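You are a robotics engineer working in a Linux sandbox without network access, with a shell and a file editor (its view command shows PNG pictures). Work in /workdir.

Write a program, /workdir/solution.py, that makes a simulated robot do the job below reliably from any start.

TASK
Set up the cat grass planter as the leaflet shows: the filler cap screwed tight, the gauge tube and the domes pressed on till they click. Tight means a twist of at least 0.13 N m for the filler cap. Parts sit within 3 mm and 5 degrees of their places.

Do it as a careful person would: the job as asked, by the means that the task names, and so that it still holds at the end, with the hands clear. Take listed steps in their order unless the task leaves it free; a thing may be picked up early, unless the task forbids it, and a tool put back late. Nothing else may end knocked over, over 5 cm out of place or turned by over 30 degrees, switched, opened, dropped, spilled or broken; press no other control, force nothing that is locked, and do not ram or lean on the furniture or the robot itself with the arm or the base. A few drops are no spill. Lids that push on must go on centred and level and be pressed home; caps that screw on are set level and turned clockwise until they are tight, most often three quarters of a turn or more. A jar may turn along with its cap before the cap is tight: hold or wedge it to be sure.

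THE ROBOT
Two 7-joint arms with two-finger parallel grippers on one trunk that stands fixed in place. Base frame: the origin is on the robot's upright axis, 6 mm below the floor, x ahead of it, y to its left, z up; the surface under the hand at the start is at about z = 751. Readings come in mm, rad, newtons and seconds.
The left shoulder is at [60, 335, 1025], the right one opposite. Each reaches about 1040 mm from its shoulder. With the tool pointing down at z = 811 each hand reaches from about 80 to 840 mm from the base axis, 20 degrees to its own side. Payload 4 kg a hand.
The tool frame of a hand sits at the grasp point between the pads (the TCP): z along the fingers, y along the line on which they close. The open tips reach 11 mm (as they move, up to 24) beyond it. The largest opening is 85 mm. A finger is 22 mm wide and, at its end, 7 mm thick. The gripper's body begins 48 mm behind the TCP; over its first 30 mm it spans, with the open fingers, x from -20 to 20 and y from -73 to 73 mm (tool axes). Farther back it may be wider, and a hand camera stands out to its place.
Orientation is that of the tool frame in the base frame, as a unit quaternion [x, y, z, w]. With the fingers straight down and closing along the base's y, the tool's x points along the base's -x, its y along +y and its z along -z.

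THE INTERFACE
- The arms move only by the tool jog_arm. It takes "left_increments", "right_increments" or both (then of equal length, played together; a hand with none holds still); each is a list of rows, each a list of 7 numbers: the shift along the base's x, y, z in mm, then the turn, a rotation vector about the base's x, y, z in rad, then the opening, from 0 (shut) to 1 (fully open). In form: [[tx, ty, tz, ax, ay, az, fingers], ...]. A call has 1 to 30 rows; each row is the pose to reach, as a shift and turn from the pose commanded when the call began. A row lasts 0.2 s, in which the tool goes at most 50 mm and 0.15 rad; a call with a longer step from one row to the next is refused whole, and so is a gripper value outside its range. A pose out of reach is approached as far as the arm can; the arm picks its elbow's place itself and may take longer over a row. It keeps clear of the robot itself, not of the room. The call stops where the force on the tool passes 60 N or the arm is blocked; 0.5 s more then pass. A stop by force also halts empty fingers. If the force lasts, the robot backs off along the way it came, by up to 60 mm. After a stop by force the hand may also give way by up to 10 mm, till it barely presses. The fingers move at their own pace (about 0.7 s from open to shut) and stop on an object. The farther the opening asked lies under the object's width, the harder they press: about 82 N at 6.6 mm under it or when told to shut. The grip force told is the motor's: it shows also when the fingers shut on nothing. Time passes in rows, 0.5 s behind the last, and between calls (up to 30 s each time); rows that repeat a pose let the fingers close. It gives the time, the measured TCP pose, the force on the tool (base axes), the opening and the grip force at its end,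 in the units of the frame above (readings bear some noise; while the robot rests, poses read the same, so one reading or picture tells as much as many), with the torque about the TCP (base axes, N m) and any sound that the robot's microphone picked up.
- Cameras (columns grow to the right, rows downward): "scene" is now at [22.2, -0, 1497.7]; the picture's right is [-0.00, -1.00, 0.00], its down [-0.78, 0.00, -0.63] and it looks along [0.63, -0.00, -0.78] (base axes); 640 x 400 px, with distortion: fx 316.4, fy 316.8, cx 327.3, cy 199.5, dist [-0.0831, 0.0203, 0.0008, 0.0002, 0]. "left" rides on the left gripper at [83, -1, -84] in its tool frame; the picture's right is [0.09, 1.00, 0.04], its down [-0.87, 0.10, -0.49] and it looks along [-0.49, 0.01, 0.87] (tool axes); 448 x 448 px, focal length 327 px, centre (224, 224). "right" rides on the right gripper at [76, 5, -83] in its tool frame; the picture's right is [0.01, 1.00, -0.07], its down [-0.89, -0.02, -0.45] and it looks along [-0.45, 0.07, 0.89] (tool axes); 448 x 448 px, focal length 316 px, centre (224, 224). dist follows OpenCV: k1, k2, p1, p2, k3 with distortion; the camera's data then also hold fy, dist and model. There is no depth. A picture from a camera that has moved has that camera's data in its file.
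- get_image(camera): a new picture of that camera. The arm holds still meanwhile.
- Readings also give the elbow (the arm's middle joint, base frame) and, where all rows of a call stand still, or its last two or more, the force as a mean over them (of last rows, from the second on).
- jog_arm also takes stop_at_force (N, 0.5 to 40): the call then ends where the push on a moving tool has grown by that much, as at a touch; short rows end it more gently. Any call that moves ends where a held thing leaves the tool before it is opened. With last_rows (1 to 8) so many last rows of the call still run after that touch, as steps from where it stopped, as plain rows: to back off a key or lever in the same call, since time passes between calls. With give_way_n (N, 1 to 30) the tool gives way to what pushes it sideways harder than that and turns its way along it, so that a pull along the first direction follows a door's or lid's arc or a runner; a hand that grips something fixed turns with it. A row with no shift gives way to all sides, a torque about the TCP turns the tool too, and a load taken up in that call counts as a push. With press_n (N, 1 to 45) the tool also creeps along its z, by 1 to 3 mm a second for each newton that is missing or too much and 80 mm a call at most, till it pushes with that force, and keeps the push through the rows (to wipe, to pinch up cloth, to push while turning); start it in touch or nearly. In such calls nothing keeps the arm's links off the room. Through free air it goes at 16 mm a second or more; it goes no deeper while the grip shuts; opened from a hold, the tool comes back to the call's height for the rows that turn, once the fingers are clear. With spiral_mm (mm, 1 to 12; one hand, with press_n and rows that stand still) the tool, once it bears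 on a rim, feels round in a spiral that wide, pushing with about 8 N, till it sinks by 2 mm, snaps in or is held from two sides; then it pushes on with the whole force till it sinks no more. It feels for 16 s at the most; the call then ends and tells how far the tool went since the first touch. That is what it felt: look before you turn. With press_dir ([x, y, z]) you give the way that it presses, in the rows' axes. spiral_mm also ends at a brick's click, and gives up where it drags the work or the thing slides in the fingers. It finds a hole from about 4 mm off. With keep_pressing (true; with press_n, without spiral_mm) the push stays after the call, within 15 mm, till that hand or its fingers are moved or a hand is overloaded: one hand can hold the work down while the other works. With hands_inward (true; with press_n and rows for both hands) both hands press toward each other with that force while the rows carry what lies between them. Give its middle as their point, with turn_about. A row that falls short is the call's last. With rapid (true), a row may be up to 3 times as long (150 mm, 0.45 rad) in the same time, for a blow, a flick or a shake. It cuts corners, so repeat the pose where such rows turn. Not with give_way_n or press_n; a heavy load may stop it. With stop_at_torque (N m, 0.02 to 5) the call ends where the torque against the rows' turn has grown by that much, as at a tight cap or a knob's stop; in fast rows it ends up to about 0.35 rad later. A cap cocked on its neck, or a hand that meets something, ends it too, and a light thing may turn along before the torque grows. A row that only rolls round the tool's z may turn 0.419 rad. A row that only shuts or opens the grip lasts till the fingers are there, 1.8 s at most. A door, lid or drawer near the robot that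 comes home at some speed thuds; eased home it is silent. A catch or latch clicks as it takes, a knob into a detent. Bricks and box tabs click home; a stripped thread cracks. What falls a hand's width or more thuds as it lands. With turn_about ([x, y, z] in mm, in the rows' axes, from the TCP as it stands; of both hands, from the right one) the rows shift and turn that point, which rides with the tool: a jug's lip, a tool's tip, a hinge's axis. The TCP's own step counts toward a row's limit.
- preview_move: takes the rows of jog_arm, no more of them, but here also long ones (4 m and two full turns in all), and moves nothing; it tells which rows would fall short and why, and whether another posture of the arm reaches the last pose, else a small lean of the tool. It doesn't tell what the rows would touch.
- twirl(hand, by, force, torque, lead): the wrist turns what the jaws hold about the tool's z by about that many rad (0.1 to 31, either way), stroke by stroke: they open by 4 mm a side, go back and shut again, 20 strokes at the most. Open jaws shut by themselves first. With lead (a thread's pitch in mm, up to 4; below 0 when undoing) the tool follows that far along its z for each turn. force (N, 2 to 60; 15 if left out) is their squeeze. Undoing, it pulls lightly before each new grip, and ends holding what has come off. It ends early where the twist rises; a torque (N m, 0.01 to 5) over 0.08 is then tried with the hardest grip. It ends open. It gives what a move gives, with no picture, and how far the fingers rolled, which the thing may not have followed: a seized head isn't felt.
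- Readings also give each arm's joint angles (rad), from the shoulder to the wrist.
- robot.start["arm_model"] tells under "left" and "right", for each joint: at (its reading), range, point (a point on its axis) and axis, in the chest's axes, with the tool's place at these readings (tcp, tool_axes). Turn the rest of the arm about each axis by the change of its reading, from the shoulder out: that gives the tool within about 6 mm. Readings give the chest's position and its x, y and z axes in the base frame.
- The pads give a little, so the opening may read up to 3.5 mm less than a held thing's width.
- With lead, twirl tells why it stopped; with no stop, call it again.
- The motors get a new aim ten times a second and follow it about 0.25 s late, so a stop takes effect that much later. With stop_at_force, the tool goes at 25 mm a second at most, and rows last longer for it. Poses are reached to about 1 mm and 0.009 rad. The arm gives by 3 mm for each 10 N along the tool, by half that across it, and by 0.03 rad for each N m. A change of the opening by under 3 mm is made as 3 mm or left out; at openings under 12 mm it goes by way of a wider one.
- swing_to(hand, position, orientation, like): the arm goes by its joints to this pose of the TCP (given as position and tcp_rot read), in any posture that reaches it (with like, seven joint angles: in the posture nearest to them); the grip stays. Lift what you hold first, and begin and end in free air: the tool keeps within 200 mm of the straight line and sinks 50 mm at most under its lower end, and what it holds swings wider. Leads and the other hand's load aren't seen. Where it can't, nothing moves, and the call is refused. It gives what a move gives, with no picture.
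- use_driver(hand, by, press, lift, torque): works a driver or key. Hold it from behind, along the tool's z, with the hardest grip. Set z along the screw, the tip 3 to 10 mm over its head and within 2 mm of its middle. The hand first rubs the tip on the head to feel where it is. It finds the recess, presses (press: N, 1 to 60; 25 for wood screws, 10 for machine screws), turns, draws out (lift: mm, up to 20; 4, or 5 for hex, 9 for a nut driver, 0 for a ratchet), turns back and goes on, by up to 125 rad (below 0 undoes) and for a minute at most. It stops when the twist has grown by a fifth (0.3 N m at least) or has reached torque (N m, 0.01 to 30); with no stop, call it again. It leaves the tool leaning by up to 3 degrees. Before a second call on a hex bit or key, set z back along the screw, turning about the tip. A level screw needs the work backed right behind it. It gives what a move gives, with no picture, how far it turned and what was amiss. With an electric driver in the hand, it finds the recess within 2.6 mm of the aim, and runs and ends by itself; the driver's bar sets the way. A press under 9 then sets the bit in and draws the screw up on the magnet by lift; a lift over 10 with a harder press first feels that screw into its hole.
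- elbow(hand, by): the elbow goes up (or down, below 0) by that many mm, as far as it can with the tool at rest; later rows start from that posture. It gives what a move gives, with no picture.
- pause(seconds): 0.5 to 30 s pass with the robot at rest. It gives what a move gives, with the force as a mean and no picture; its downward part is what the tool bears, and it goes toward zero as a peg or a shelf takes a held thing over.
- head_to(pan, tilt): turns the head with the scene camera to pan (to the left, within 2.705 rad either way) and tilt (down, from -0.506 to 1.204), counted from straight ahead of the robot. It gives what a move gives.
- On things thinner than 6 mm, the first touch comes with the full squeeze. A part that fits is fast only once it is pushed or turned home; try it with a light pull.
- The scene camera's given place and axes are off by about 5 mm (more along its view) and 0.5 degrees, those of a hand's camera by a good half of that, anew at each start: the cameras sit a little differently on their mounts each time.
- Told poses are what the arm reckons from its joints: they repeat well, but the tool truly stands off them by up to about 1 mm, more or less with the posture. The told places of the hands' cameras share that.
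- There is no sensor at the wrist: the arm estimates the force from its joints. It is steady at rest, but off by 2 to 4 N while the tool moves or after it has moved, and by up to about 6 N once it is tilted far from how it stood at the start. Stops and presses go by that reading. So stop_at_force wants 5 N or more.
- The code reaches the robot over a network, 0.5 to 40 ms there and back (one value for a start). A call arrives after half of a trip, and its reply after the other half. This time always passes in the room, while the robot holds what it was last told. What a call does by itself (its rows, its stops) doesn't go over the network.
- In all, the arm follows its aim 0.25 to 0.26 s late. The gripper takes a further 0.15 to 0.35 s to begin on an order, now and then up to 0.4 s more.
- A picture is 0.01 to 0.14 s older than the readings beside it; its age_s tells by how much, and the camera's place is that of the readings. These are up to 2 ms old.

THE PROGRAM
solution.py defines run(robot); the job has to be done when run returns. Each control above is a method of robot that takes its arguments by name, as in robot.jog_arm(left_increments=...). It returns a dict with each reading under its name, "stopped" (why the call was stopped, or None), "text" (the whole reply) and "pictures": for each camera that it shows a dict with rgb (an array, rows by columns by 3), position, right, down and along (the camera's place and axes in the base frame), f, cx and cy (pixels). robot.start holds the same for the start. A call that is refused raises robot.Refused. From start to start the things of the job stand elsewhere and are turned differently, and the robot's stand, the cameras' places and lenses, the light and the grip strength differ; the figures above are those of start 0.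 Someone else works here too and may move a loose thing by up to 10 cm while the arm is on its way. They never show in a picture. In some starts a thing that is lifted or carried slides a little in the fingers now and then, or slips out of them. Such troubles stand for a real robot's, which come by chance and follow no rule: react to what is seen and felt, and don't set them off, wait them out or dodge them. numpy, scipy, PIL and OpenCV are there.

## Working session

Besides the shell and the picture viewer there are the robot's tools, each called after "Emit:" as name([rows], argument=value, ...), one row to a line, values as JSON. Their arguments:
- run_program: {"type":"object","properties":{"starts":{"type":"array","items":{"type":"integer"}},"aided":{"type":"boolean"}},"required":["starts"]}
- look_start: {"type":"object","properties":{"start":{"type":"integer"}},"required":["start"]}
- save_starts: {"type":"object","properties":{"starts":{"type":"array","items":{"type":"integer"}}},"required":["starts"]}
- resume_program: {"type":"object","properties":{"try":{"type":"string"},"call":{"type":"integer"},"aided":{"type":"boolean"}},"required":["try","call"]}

Start 0 reads:
clock: 0.0
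left_position: [437.3, 140.2, 1105.1]
left_tcp_rot: [0.0, 1.0, 0.0, 0.0]
left_contact_force: [0.0, 0.0, 0.0]
left_torque: [0.0, 0.0, 0.0]
left_finger_gap: 85.2
left_gripper_force: 0.0
left_joint angles: [0.073, 0.309, -0.559, 1.349, 0.161, 1.529, 2.525]
left_elbow: [184.9, 327.3, 1426.9]
right_position: [477.9, -258.8, 1070.5]
right_tcp_rot: [0.0, 1.0, 0.0, 0.001]
right_contact_force: [0.0, 0.0, 0.0]
right_torque: [0.0, 0.0, 0.0]
right_finger_gap: 85.2
right_gripper_force: 0.1
right_joint angles: [-0.574, 0.525, -1.23, 1.433, 0.494, 1.522, 2.508]
right_elbow: [227.9, -450.0, 1391.9]
chest position: [0.0, -0.1, 1024.7]
chest axes: [[1.0, 0.0003, 0.0], [-0.0003, 1.0, 0.0], [0.0, 0.0, 1.0]]
head pan, tilt: [-0.002, 0.892]
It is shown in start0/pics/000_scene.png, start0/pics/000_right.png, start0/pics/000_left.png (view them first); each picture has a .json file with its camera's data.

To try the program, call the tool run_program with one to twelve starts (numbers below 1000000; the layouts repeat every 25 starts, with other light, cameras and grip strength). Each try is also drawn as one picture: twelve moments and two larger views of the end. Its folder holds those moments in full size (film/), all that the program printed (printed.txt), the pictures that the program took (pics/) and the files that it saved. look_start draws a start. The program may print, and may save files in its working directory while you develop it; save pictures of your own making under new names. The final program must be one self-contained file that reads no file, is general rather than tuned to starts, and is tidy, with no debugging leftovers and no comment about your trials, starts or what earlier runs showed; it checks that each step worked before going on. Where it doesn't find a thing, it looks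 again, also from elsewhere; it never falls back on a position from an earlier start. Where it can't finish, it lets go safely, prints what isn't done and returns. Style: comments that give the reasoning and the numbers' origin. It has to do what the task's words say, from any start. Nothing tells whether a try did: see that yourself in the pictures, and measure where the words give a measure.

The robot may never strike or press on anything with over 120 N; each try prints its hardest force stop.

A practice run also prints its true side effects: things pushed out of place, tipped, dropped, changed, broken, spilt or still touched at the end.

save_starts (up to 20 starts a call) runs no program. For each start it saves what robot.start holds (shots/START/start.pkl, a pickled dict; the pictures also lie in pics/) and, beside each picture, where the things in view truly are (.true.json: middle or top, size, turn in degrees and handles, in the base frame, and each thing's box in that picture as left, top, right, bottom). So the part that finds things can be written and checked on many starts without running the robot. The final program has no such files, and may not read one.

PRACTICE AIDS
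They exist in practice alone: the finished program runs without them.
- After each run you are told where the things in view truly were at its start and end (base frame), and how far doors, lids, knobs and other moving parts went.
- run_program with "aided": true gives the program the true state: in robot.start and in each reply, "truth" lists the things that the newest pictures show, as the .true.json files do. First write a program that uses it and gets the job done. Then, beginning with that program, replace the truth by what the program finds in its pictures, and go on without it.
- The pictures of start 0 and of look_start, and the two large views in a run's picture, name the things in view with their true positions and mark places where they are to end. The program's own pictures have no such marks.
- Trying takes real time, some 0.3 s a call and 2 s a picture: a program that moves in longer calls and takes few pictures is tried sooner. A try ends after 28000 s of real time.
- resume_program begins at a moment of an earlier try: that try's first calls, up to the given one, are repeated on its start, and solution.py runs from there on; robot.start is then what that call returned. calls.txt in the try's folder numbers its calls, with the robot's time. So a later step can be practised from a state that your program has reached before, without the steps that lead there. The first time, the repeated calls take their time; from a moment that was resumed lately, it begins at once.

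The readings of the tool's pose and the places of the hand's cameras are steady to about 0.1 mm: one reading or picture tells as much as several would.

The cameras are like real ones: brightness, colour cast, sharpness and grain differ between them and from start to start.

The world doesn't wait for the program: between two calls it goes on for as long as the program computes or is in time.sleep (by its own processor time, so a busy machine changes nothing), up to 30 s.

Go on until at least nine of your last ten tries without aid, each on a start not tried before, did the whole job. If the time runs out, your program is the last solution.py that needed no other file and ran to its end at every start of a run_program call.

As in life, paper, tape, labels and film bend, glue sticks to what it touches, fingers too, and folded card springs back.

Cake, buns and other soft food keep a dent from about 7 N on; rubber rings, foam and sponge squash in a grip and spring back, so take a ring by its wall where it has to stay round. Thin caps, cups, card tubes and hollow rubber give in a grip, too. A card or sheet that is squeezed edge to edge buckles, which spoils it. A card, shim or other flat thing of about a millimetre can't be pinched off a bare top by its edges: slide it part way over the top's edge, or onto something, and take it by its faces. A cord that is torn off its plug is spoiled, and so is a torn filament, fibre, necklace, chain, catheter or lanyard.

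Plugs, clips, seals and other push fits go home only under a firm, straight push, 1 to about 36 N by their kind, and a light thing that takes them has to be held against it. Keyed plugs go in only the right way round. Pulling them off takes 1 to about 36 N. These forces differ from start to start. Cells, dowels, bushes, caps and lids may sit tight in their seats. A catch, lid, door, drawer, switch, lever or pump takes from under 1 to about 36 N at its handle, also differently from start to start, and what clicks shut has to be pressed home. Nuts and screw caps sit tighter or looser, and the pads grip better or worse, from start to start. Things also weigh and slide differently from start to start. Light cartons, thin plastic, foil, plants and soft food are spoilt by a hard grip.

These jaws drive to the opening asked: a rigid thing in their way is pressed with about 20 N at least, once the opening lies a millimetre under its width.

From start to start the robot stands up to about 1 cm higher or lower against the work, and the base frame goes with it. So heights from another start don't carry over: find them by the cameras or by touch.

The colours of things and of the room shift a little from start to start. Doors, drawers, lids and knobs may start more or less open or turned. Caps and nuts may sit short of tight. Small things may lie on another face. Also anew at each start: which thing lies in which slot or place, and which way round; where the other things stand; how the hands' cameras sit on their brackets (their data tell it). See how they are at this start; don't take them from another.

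```bash
cd /workdir; ls -laR . | head -50; cat start0/pics/*.json; nproc; python3 -c "import cv2,scipy,numpy;print(cv2.__version__,scipy.__version__,numpy.__version__)"
```

```text
.:
total 16
drwxr-xr-x  4 agent agent 4096 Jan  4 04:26 .
drwxr-xr-x 22 root  root  4096 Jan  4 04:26 ..
drwxr-xr-x  2 agent agent 4096 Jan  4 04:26 pics
drwxr-xr-x  3 agent agent 4096 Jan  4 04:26 start0

./pics:
total 8
drwxr-xr-x 2 agent agent 4096 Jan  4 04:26 .
drwxr-xr-x 4 agent agent 4096 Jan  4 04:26 ..

./start0:
total 12
drwxr-xr-x 3 agent agent 4096 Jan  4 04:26 .
drwxr-xr-x 4 agent agent 4096 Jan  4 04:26 ..
drwxr-xr-x 2 agent agent 4096 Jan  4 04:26 pics

./start0/pics:
total 900
drwxr-xr-x 2 agent agent   4096 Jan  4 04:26 .
drwxr-xr-x 3 agent agent   4096 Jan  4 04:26 ..
-rw-r--r-- 1 agent agent    197 Jan  1  1970 000_left.json
-rw-r--r-- 1 agent agent 263213 Jan  1  1970 000_left.png
-rw-r--r-- 1 agent agent    196 Jan  1  1970 000_right.json
-rw-r--r-- 1 agent agent 231817 Jan  1  1970 000_right.png
-rw-r--r-- 1 agent agent    268 Jan  1  1970 000_scene.json
-rw-r--r-- 1 agent agent 400041 Jan  1  1970 000_scene.png
{"position": [355.0, 140.4, 1188.9], "right": [-0.0905, 0.9952, -0.0367], "down": [0.8663, 0.0968, 0.4902], "along": [0.4914, 0.0126, -0.8708], "f": 327.0, "cx": 224.0, "cy": 224.0, "age_s": 0.113}{"position": [402.2, -253.9, 1154.2], "right": [-0.011, 0.9973, 0.0715], "down": [0.8914, -0.0226, 0.4526], "along": [0.453, 0.0687, -0.8889], "f": 315.8, "cx": 224.0, "cy": 224.0, "age_s": 0.131}{"position": [22.2, -0.0, 1497.7], "right": [-0.0007, -1.0, 0.0], "down": [-0.778, 0.0005, -0.6283], "along": [0.6283, -0.0004, -0.778], "f": 316.4, "cx": 327.3, "cy": 199.5, "fy": 316.8, "dist": [-0.0831, 0.0203, 0.0008, 0.0002, 0], "model": "radial", "age_s": 0.119}2
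4.12.0 1.16.1 2.3.5
```

View /workdir/start0/pics/000_scene.png

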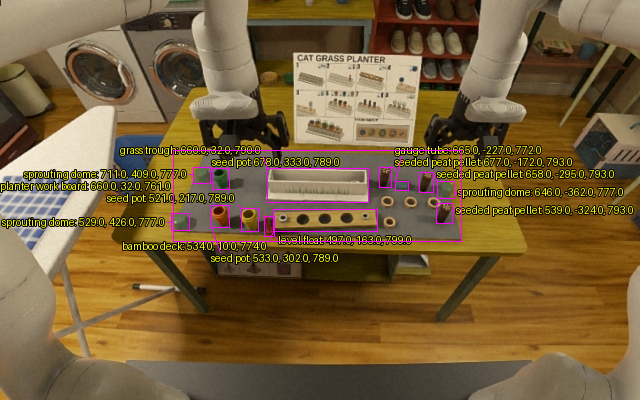

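View /workdir/start0/pics/000_right.png

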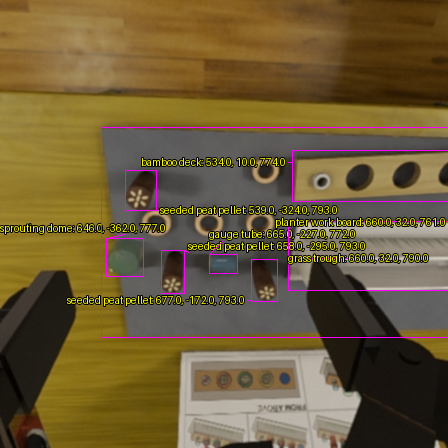

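View /workdir/start0/pics/000_left.png

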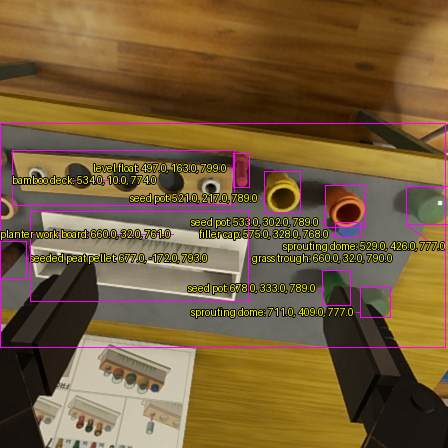

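Emit:
save_starts(starts=[0,1,2,3,4,5,6,7,8,9,10,11,12,13,14,15,16,17,18,19])

```text
shots/0: start.pkl, pics/000_scene.true.json, pics/000_right.true.json, pics/000_left.true.json
shots/1: start.pkl, pics/000_scene.true.json, pics/000_right.true.json, pics/000_left.true.json
shots/2: start.pkl, pics/000_scene.true.json, pics/000_right.true.json, pics/000_left.true.json
shots/3: start.pkl, pics/000_scene.true.json, pics/000_right.true.json, pics/000_left.true.json
shots/4: start.pkl, pics/000_scene.true.json, pics/000_right.true.json, pics/000_left.true.json
shots/5: start.pkl, pics/000_scene.true.json, pics/000_right.true.json, pics/000_left.true.json
shots/6: start.pkl, pics/000_scene.true.json, pics/000_right.true.json, pics/000_left.true.json
shots/7: start.pkl, pics/000_scene.true.json, pics/000_right.true.json, pics/000_left.true.json
shots/8: start.pkl, pics/000_scene.true.json, pics/000_right.true.json, pics/000_left.true.json
shots/9: start.pkl, pics/000_scene.true.json, pics/000_right.true.json, pics/000_left.true.json
shots/10: start.pkl, pics/000_scene.true.json, pics/000_right.true.json, pics/000_left.true.json
shots/11: start.pkl, pics/000_scene.true.json, pics/000_right.true.json, pics/000_left.true.json
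shots/12: start.pkl, pics/000_scene.true.json, pics/000_right.true.json, pics/000_left.true.json
shots/13: start.pkl, pics/000_scene.true.json, pics/000_right.true.json, pics/000_left.true.json
shots/14: start.pkl, pics/000_scene.true.json, pics/000_right.true.json, pics/000_left.true.json
shots/15: start.pkl, pics/000_scene.true.json, pics/000_right.true.json, pics/000_left.true.json
shots/16: start.pkl, pics/000_scene.true.json, pics/000_right.true.json, pics/000_left.true.json
shots/17: start.pkl, pics/000_scene.true.json, pics/000_right.true.json, pics/000_left.true.json
shots/18: start.pkl, pics/000_scene.true.json, pics/000_right.true.json, pics/000_left.true.json
shots/19: start.pkl, pics/000_scene.true.json, pics/000_right.true.json, pics/000_left.true.json
```

Emit:
look_start(start=1)

```text
clock: 0.0
left_position: [531.3, 114.3, 1010.5]
left_tcp_rot: [0.0, 1.0, 0.0, 0.0]
left_contact_force: [0.0, 0.0, 0.0]
left_torque: [0.0, 0.0, 0.0]
left_finger_gap: 85.3
left_gripper_force: 0.1
left_joint angles: [0.103, 0.597, -0.593, 1.248, 0.325, 1.389, 2.47]
left_elbow: [293.0, 312.1, 1375.1]
right_position: [455.0, -400.9, 1054.0]
right_tcp_rot: [0.0, 1.0, 0.0, 0.0]
right_contact_force: [0.0, 0.0, 0.0]
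right_torque: [0.0, 0.0, 0.0]
right_finger_gap: 85.3
right_gripper_force: 0.1
right_joint angles: [0.724, 0.431, 1.339, 1.599, -0.422, 1.449, -2.494]
right_elbow: [203.0, -218.0, 1404.0]
chest position: [0.0, -0.2, 1024.9]
chest axes: [[1.0, 0.0, 0.0], [0.0, 1.0, 0.0], [0.0, 0.0, 1.0]]
head pan, tilt: [-0.002, 0.897]
pictures: runs/002_start1/pics/000_scene.png, runs/002_start1/pics/000_right.png, runs/002_start1/pics/000_left.png
```

```bash
cd /workdir; cat shots/0/pics/000_scene.true.json | python3 -m json.tool --compact; echo; cat shots/0/pics/000_left.true.json; echo; python3 -c "
import pickle
d=pickle.load(open('shots/0/start.pkl','rb'))
for k,v in d.items():
    if k=='pictures':
        for c in v: print(c,{a:(b if a!='rgb' else b.shape) for a,b in v[c].items()})
    else: print(k,v)
"
python3 -c "
from PIL import Image
im=Image.open('shots/0/pics/000_scene.png'); im.crop((160,40,480,260)).resize((1600,1100),Image.LANCZOS).save('pics/a.png')"
```

```text
{"time_s":0.0,"things":[{"name":"level float","centre":[497.0,163.0,799.0],"size":[20.0,20.0,80.0],"yaw":62.0,"tilt":0,"foot_top_z":[759.0,839.0],"box":[264,216,274,236]},{"name":"bamboo deck","centre":[534.0,10.0,774.0],"size":[290.0,54.0,30.0],"yaw":-88.0,"tilt":0,"foot_top_z":[759.0,789.0],"box":[273,209,377,231]},{"name":"seed pot","centre":[521.0,217.0,789.0],"size":[44.0,44.0,59.0],"yaw":97.0,"tilt":0,"foot_top_z":[759.0,818.0],"box":[241,208,258,231]},{"name":"seeded peat pellet","centre":[677.0,-172.0,793.0],"size":[28.0,28.0,67.0],"yaw":-107.0,"tilt":0,"foot_top_z":[759.0,826.0],"box":[379,167,391,187]},{"name":"seed pot","centre":[678.0,333.0,789.0],"size":[44.0,44.0,59.0],"yaw":-117.0,"tilt":0,"foot_top_z":[759.0,818.0],"box":[212,168,229,189]},{"name":"seeded peat pellet","centre":[658.0,-295.0,793.0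],"size":[28.0,28.0,67.0],"yaw":-20.0,"tilt":0,"foot_top_z":[759.0,826.0],"box":[419,172,433,192]},{"name":"seed pot","centre":[533.0,302.0,789.0],"size":[44.0,44.0,59.0],"yaw":-82.0,"tilt":0,"foot_top_z":[759.0,818.0],"box":[211,205,229,227]},{"name":"seeded peat pellet","centre":[539.0,-324.0,793.0],"size":[28.0,28.0,67.0],"yaw":-22.0,"tilt":0,"foot_top_z":[759.0,826.0],"box":[436,203,452,223]},{"name":"filler cap","centre":[575.0,328.0,768.0],"size":[32.0,32.0,18.0],"yaw":-110.0,"tilt":0,"foot_top_z":[759.0,777.0]},{"name":"gauge tube","centre":[665.0,-227.0,772.0],"size":[26.0,26.0,37.0],"yaw":173.0,"tilt":90,"foot_top_z":[755.0,790.0],"box":[395,181,408,190]},{"name":"sprouting dome","centre":[711.0,409.0,777.0],"size":[44.0,44.0,35.0],"yaw":106.0,"tilt":0,"foot_top_z":[759.0,794.0],"box":[193,167,210,183]},{"name":"sprouting dome","centre":[529.0,426.0,777.0],"size":[44.0,44.0,35.0],"yaw":-38.0,"tilt":0,"foot_top_z":[759.0,794.0],"box":[171,213,189,230]},{"name":"sprouting dome","centre":[646.0,-362.0,777.0],"size":[44.0,44.0,35.0],"yaw":150.0,"tilt":0,"foot_top_z":[759.0,794.0],"box":[437,181,454,198]},{"name":"grass trough","centre":[660.0,32.0,790.0],"size":[310.0,100.0,62.0],"yaw":-92.0,"tilt":0,"foot_top_z":[759.0,821.0],"box":[267,168,368,202]},{"name":"planter work board","centre":[660.0,32.0,761.0],"size":[820.0,340.0,20.0],"yaw":-92.0,"tilt":0,"foot_top_z":[751.0,771.0],"box":[173,150,461,241]}]}

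{"time_s": 0.0, "things": [{"name": "level float", "centre": [497.0, 163.0, 799.0], "size": [20.0, 20.0, 80.0], "yaw": 62.0, "tilt": 0, "foot_top_z": [759.0, 839.0], "box": [233, 153, 249, 187]}, {"name": "bamboo deck", "centre": [534.0, 10.0, 774.0], "size": [290.0, 54.0, 30.0], "yaw": -88.0, "tilt": 0, "foot_top_z": [759.0, 789.0], "box": [12, 150, 234, 205]}, {"name": "seed pot", "centre": [521.0, 217.0, 789.0], "size": [44.0, 44.0, 59.0], "yaw": 97.0, "tilt": 0, "foot_top_z": [759.0, 818.0], "box": [264, 171, 300, 212]}, {"name": "seeded peat pellet", "centre": [677.0, -172.0, 793.0], "size": [28.0, 28.0, 67.0], "yaw": -107.0, "tilt": 0, "foot_top_z": [759.0, 826.0], "box": [0, 241, 26, 279]}, {"name": "seed pot", "centre": [678.0, 333.0, 789.0], "size": [44.0, 44.0, 59.0], "yaw": -117.0, "tilt": 0, "foot_top_z": [759.0, 818.0], "box": [322, 270, 350, 305]}, {"name": "seeded peat pellet", "centre": [658.0, -295.0, 793.0], "size": [28.0, 28.0, 67.0], "yaw": -20.0, "tilt": 0, "foot_top_z": [759.0, 826.0]}, {"name": "seed pot", "centre": [533.0, 302.0, 789.0], "size": [44.0, 44.0, 59.0], "yaw": -82.0, "tilt": 0, "foot_top_z": [759.0, 818.0], "box": [325, 185, 365, 227]}, {"name": "seeded peat pellet", "centre": [539.0, -324.0, 793.0], "size": [28.0, 28.0, 67.0], "yaw": -22.0, "tilt": 0, "foot_top_z": [759.0, 826.0]}, {"name": "filler cap", "centre": [575.0, 328.0, 768.0], "size": [32.0, 32.0, 18.0], "yaw": -110.0, "tilt": 0, "foot_top_z": [759.0, 777.0], "box": [335, 222, 360, 237]}, {"name": "gauge tube", "centre": [665.0, -227.0, 772.0], "size": [26.0, 26.0, 37.0], "yaw": 173.0, "tilt": 90, "foot_top_z": [755.0, 790.0]}, {"name": "sprouting dome", "centre": [711.0, 409.0, 777.0], "size": [44.0, 44.0, 35.0], "yaw": 106.0, "tilt": 0, "foot_top_z": [759.0, 794.0], "box":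 [360, 287, 390, 317]}, {"name": "sprouting dome", "centre": [529.0, 426.0, 777.0], "size": [44.0, 44.0, 35.0], "yaw": -38.0, "tilt": 0, "foot_top_z": [759.0, 794.0], "box": [406, 186, 448, 224]}, {"name": "sprouting dome", "centre": [646.0, -362.0, 777.0], "size": [44.0, 44.0, 35.0], "yaw": 150.0, "tilt": 0, "foot_top_z": [759.0, 794.0]}, {"name": "grass trough", "centre": [660.0, 32.0, 790.0], "size": [310.0, 100.0, 62.0], "yaw": -92.0, "tilt": 0, "foot_top_z": [759.0, 821.0], "box": [30, 211, 248, 301]}, {"name": "planter work board", "centre": [660.0, 32.0, 761.0], "size": [820.0, 340.0, 20.0], "yaw": -92.0, "tilt": 0, "foot_top_z": [751.0, 771.0], "box": [0, 123, 445, 347]}]}
stopped None
text clock: 0.0
left_position: [437.3, 140.2, 1105.1]
left_tcp_rot: [0.0, 1.0, 0.0, 0.0]
left_contact_force: [0.0, 0.0, 0.0]
left_torque: [0.0, 0.0, 0.0]
left_finger_gap: 85.2
left_gripper_force: 0.0
left_joint angles: [0.073, 0.309, -0.559, 1.349, 0.161, 1.529, 2.525]
left_elbow: [184.9, 327.3, 1426.9]
right_position: [477.9, -258.8, 1070.5]
right_tcp_rot: [0.0, 1.0, 0.0, 0.001]
right_contact_force: [0.0, 0.0, 0.0]
right_torque: [0.0, 0.0, 0.0]
right_finger_gap: 85.2
right_gripper_force: 0.1
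right_joint angles: [-0.574, 0.525, -1.23, 1.433, 0.494, 1.522, 2.508]
right_elbow: [227.9, -450.0, 1391.9]
chest position: [0.0, -0.1, 1024.7]
chest axes: [[1.0, 0.0003, 0.0], [-0.0003, 1.0, 0.0], [0.0, 0.0, 1.0]]
head pan, tilt: [-0.002, 0.892]
clock 0.0
left_position [437.3, 140.2, 1105.1]
left_tcp_rot [0.0, 1.0, 0.0, 0.0]
left_contact_force [0.0, 0.0, 0.0]
left_torque [0.0, 0.0, 0.0]
left_finger_gap 85.2
left_gripper_force 0.0
left_joint angles [0.073, 0.309, -0.559, 1.349, 0.161, 1.529, 2.525]
left_elbow [184.9, 327.3, 1426.9]
right_position [477.9, -258.8, 1070.5]
right_tcp_rot [0.0, 1.0, 0.0, 0.001]
right_contact_force [0.0, 0.0, 0.0]
right_torque [0.0, 0.0, 0.0]
right_finger_gap 85.2
right_gripper_force 0.1
right_joint angles [-0.574, 0.525, -1.23, 1.433, 0.494, 1.522, 2.508]
right_elbow [227.9, -450.0, 1391.9]
chest position [0.0, -0.1, 1024.7]
chest axes [[1.0, 0.0003, 0.0], [-0.0003, 1.0, 0.0], [0.0, 0.0, 1.0]]
head pan, tilt [-0.002, 0.892]
scene {'position': array([  22.2,   -0. , 1497.7]), 'right': array([-7.e-04, -1.e+00,  0.e+00]), 'down': array([-7.780e-01,  5.000e-04, -6.283e-01]), 'along': array([ 6.283e-01, -4.000e-04, -7.780e-01]), 'f': 316.4, 'cx': 327.3, 'cy': 199.5, 'fy': 316.8, 'dist': array([-0.0831,  0.0203,  0.0008,  0.0002,  0.    ]), 'model': 'radial', 'age_s': 0.119, 'rgb': (400, 640, 3)}
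right {'position': array([ 402.2, -253.9, 1154.2]), 'right': array([-0.011 ,  0.9973,  0.0715]), 'down': array([ 0.8914, -0.0226,  0.4526]), 'along': array([ 0.453 ,  0.0687, -0.8889]), 'f': 315.8, 'cx': 224.0, 'cy': 224.0, 'age_s': 0.131, 'rgb': (448, 448, 3)}
left {'position': array([ 355. ,  140.4, 1188.9]), 'right': array([-0.0905,  0.9952, -0.0367]), 'down': array([0.8663, 0.0968, 0.4902]), 'along': array([ 0.4914,  0.0126, -0.8708]), 'f': 327.0, 'cx': 224.0, 'cy': 224.0, 'age_s': 0.113, 'rgb': (448, 448, 3)}
arm_model {'left': {'at': [0.07243, 0.30927, -0.55816, 1.34844, 0.16127, 1.52908, 2.52636], 'range': [[-3.05433, 3.05433], [-2.19911, 2.19911], [-3.05433, 3.05433], [0.03491, 2.53073], [-3.05433, 3.05433], [-2.04204, 2.04204], [-3.05433, 3.05433]], 'point': [[60.0, 330.0, -128.4], [60.4, 335.4, 0.0], [124.7, 337.1, 200.4], [185.0, 327.3, 401.8], [351.4, 201.8, 394.2], [437.7, 140.6, 389.7], [437.5, 140.3, 222.3]], 'axis': [[0.0, 0.0, -1.0], [0.0724, 0.9974, 0.0], [0.3036, -0.022, 0.9526], [0.5646, 0.8095, -0.1612], [0.8156, -0.5771, -0.0417], [0.5776, 0.8163, -0.0008], [-0.0004, -0.0007, -1.0]], 'slides': [False, False, False, False, False, False, False], 'tcp': [437.4, 140.2, 80.2], 'tool_axes': [[-1.0, 0.0005, 0.0004], [0.0005, 1.0, -0.0007], [-0.0004, -0.0007, -1.0]]}, 'right': {'at': [-0.57352, 0.52622, -1.23046, 1.43257, 0.49445, 1.5228, 2.50804], 'range': [[-3.05433, 3.05433], [-2.19911, 2.19911], [-3.05433, 3.05433], [0.03491, 2.53073], [-3.05433, 3.05433], [-2.04204, 2.04204], [-3.05433, 3.05433]], 'point': [[60.0, -330.0, -128.4], [57.1, -334.5, 0.0], [142.4, -397.2, 181.9], [227.9, -449.9, 366.9], [392.5, -322.0, 360.1], [477.6, -259.2, 355.2], [477.7, -259.0, 187.7]], 'axis': [[0.0, 0.0, 1.0], [0.5426, 0.84, 0.0], [-0.4218, 0.2725, -0.8648], [-0.5036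, 0.7227, 0.4734], [-0.8049, -0.5916, 0.0468], [-0.5923, 0.8057, -0.0007], [-0.0014, -0.0002, 1.0]], 'slides': [False, False, False, False, False, False, False], 'tcp': [477.9, -259.0, 45.7], 'tool_axes': [[-1.0, -0.0003, -0.0014], [-0.0003, 1.0, 0.0002], [0.0014, 0.0002, -1.0]]}}
```

View /workdir/pics/a.png

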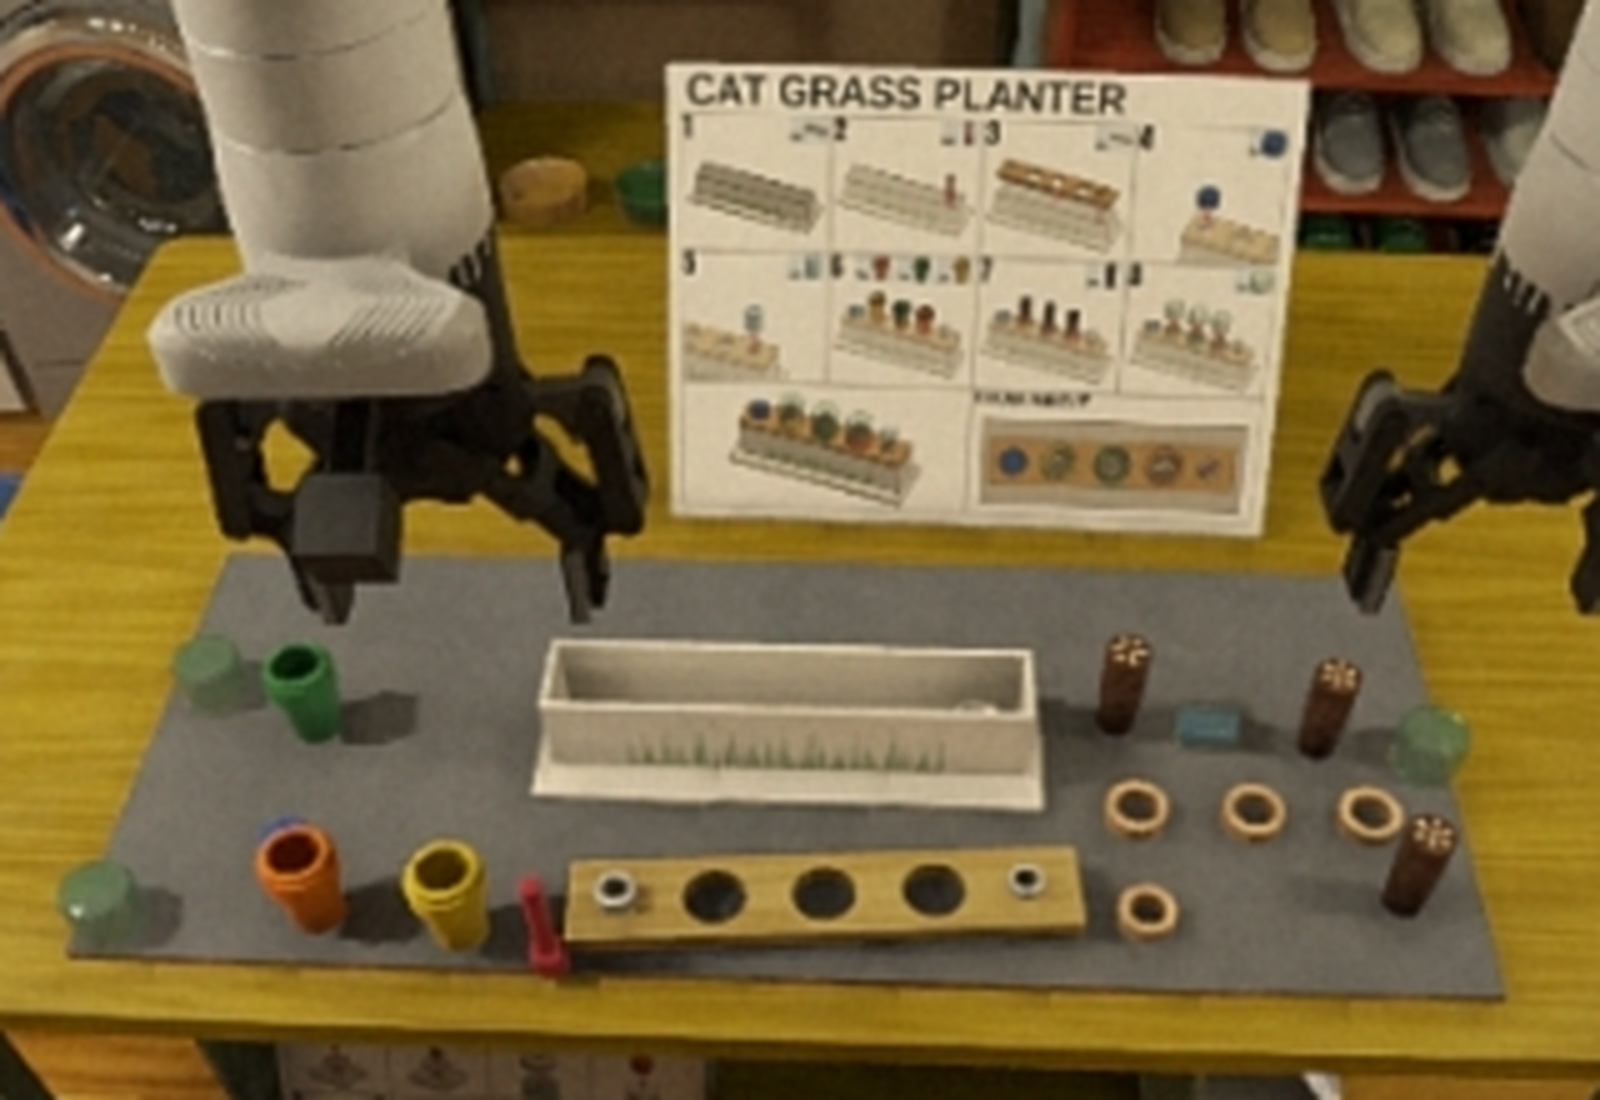

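View /workdir/runs/002_start1/pics/000_scene.png

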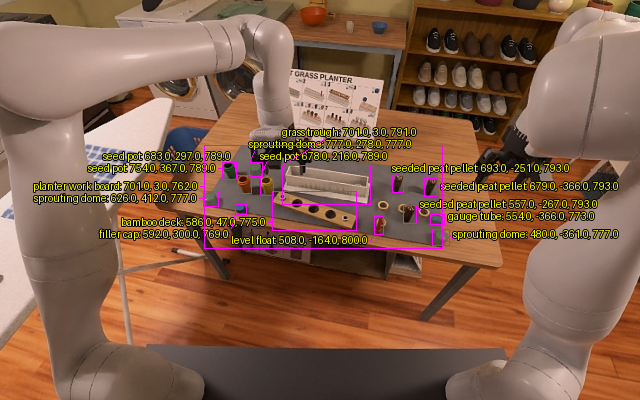

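Emit:
save_starts(starts=[20,21,22,23,24,25,26,27,28,29,30,31,32,33,34,35,36,37,38,39])

```text
shots/20: start.pkl, pics/000_scene.true.json, pics/000_right.true.json, pics/000_left.true.json
shots/21: start.pkl, pics/000_scene.true.json, pics/000_right.true.json, pics/000_left.true.json
shots/22: start.pkl, pics/000_scene.true.json, pics/000_right.true.json, pics/000_left.true.json
shots/23: start.pkl, pics/000_scene.true.json, pics/000_right.true.json, pics/000_left.true.json
shots/24: start.pkl, pics/000_scene.true.json, pics/000_right.true.json, pics/000_left.true.json
shots/25: start.pkl, pics/000_scene.true.json, pics/000_right.true.json, pics/000_left.true.json
shots/26: start.pkl, pics/000_scene.true.json, pics/000_right.true.json, pics/000_left.true.json
shots/27: start.pkl, pics/000_scene.true.json, pics/000_right.true.json, pics/000_left.true.json
shots/28: start.pkl, pics/000_scene.true.json, pics/000_right.true.json, pics/000_left.true.json
shots/29: start.pkl, pics/000_scene.true.json, pics/000_right.true.json, pics/000_left.true.json
shots/30: start.pkl, pics/000_scene.true.json, pics/000_right.true.json, pics/000_left.true.json
shots/31: start.pkl, pics/000_scene.true.json, pics/000_right.true.json, pics/000_left.true.json
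shots/32: start.pkl, pics/000_scene.true.json, pics/000_right.true.json, pics/000_left.true.json
shots/33: start.pkl, pics/000_scene.true.json, pics/000_right.true.json, pics/000_left.true.json
shots/34: start.pkl, pics/000_scene.true.json, pics/000_right.true.json, pics/000_left.true.json
shots/35: start.pkl, pics/000_scene.true.json, pics/000_right.true.json, pics/000_left.true.json
shots/36: start.pkl, pics/000_scene.true.json, pics/000_right.true.json, pics/000_left.true.json
shots/37: start.pkl, pics/000_scene.true.json, pics/000_right.true.json, pics/000_left.true.json
shots/38: start.pkl, pics/000_scene.true.json, pics/000_right.true.json, pics/000_left.true.json
shots/39: start.pkl, pics/000_scene.true.json, pics/000_right.true.json, pics/000_left.true.json
```

```bash
cd /workdir; cat > mont.py <<'E'
import sys
from PIL import Image, ImageDraw
def mont(ims, cols, out, labels=None):
    w=max(i.size[0] for i in ims);h=max(i.size[1] for i in ims)
    M=Image.new('RGB',(w*cols,h*((len(ims)+cols-1)//cols)))
    for k,i in enumerate(ims):
        M.paste(i,((k%cols)*w,(k//cols)*h))
        if labels: ImageDraw.Draw(M).text(((k%cols)*w+3,(k//cols)*h+3),str(labels[k]),fill=(255,255,0))
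    M.save(out)
E
python3 -c "
from mont import *
for j,rg in enumerate([range(1,7),range(7,13),range(13,19)]):
    mont([Image.open(f'shots/{s}/pics/000_scene.png').crop((140,40,520,280)).resize((950,600),Image.LANCZOS) for s in rg],2,f'pics/m{j}.png',list(rg))
"
```

```text
(no output)
```

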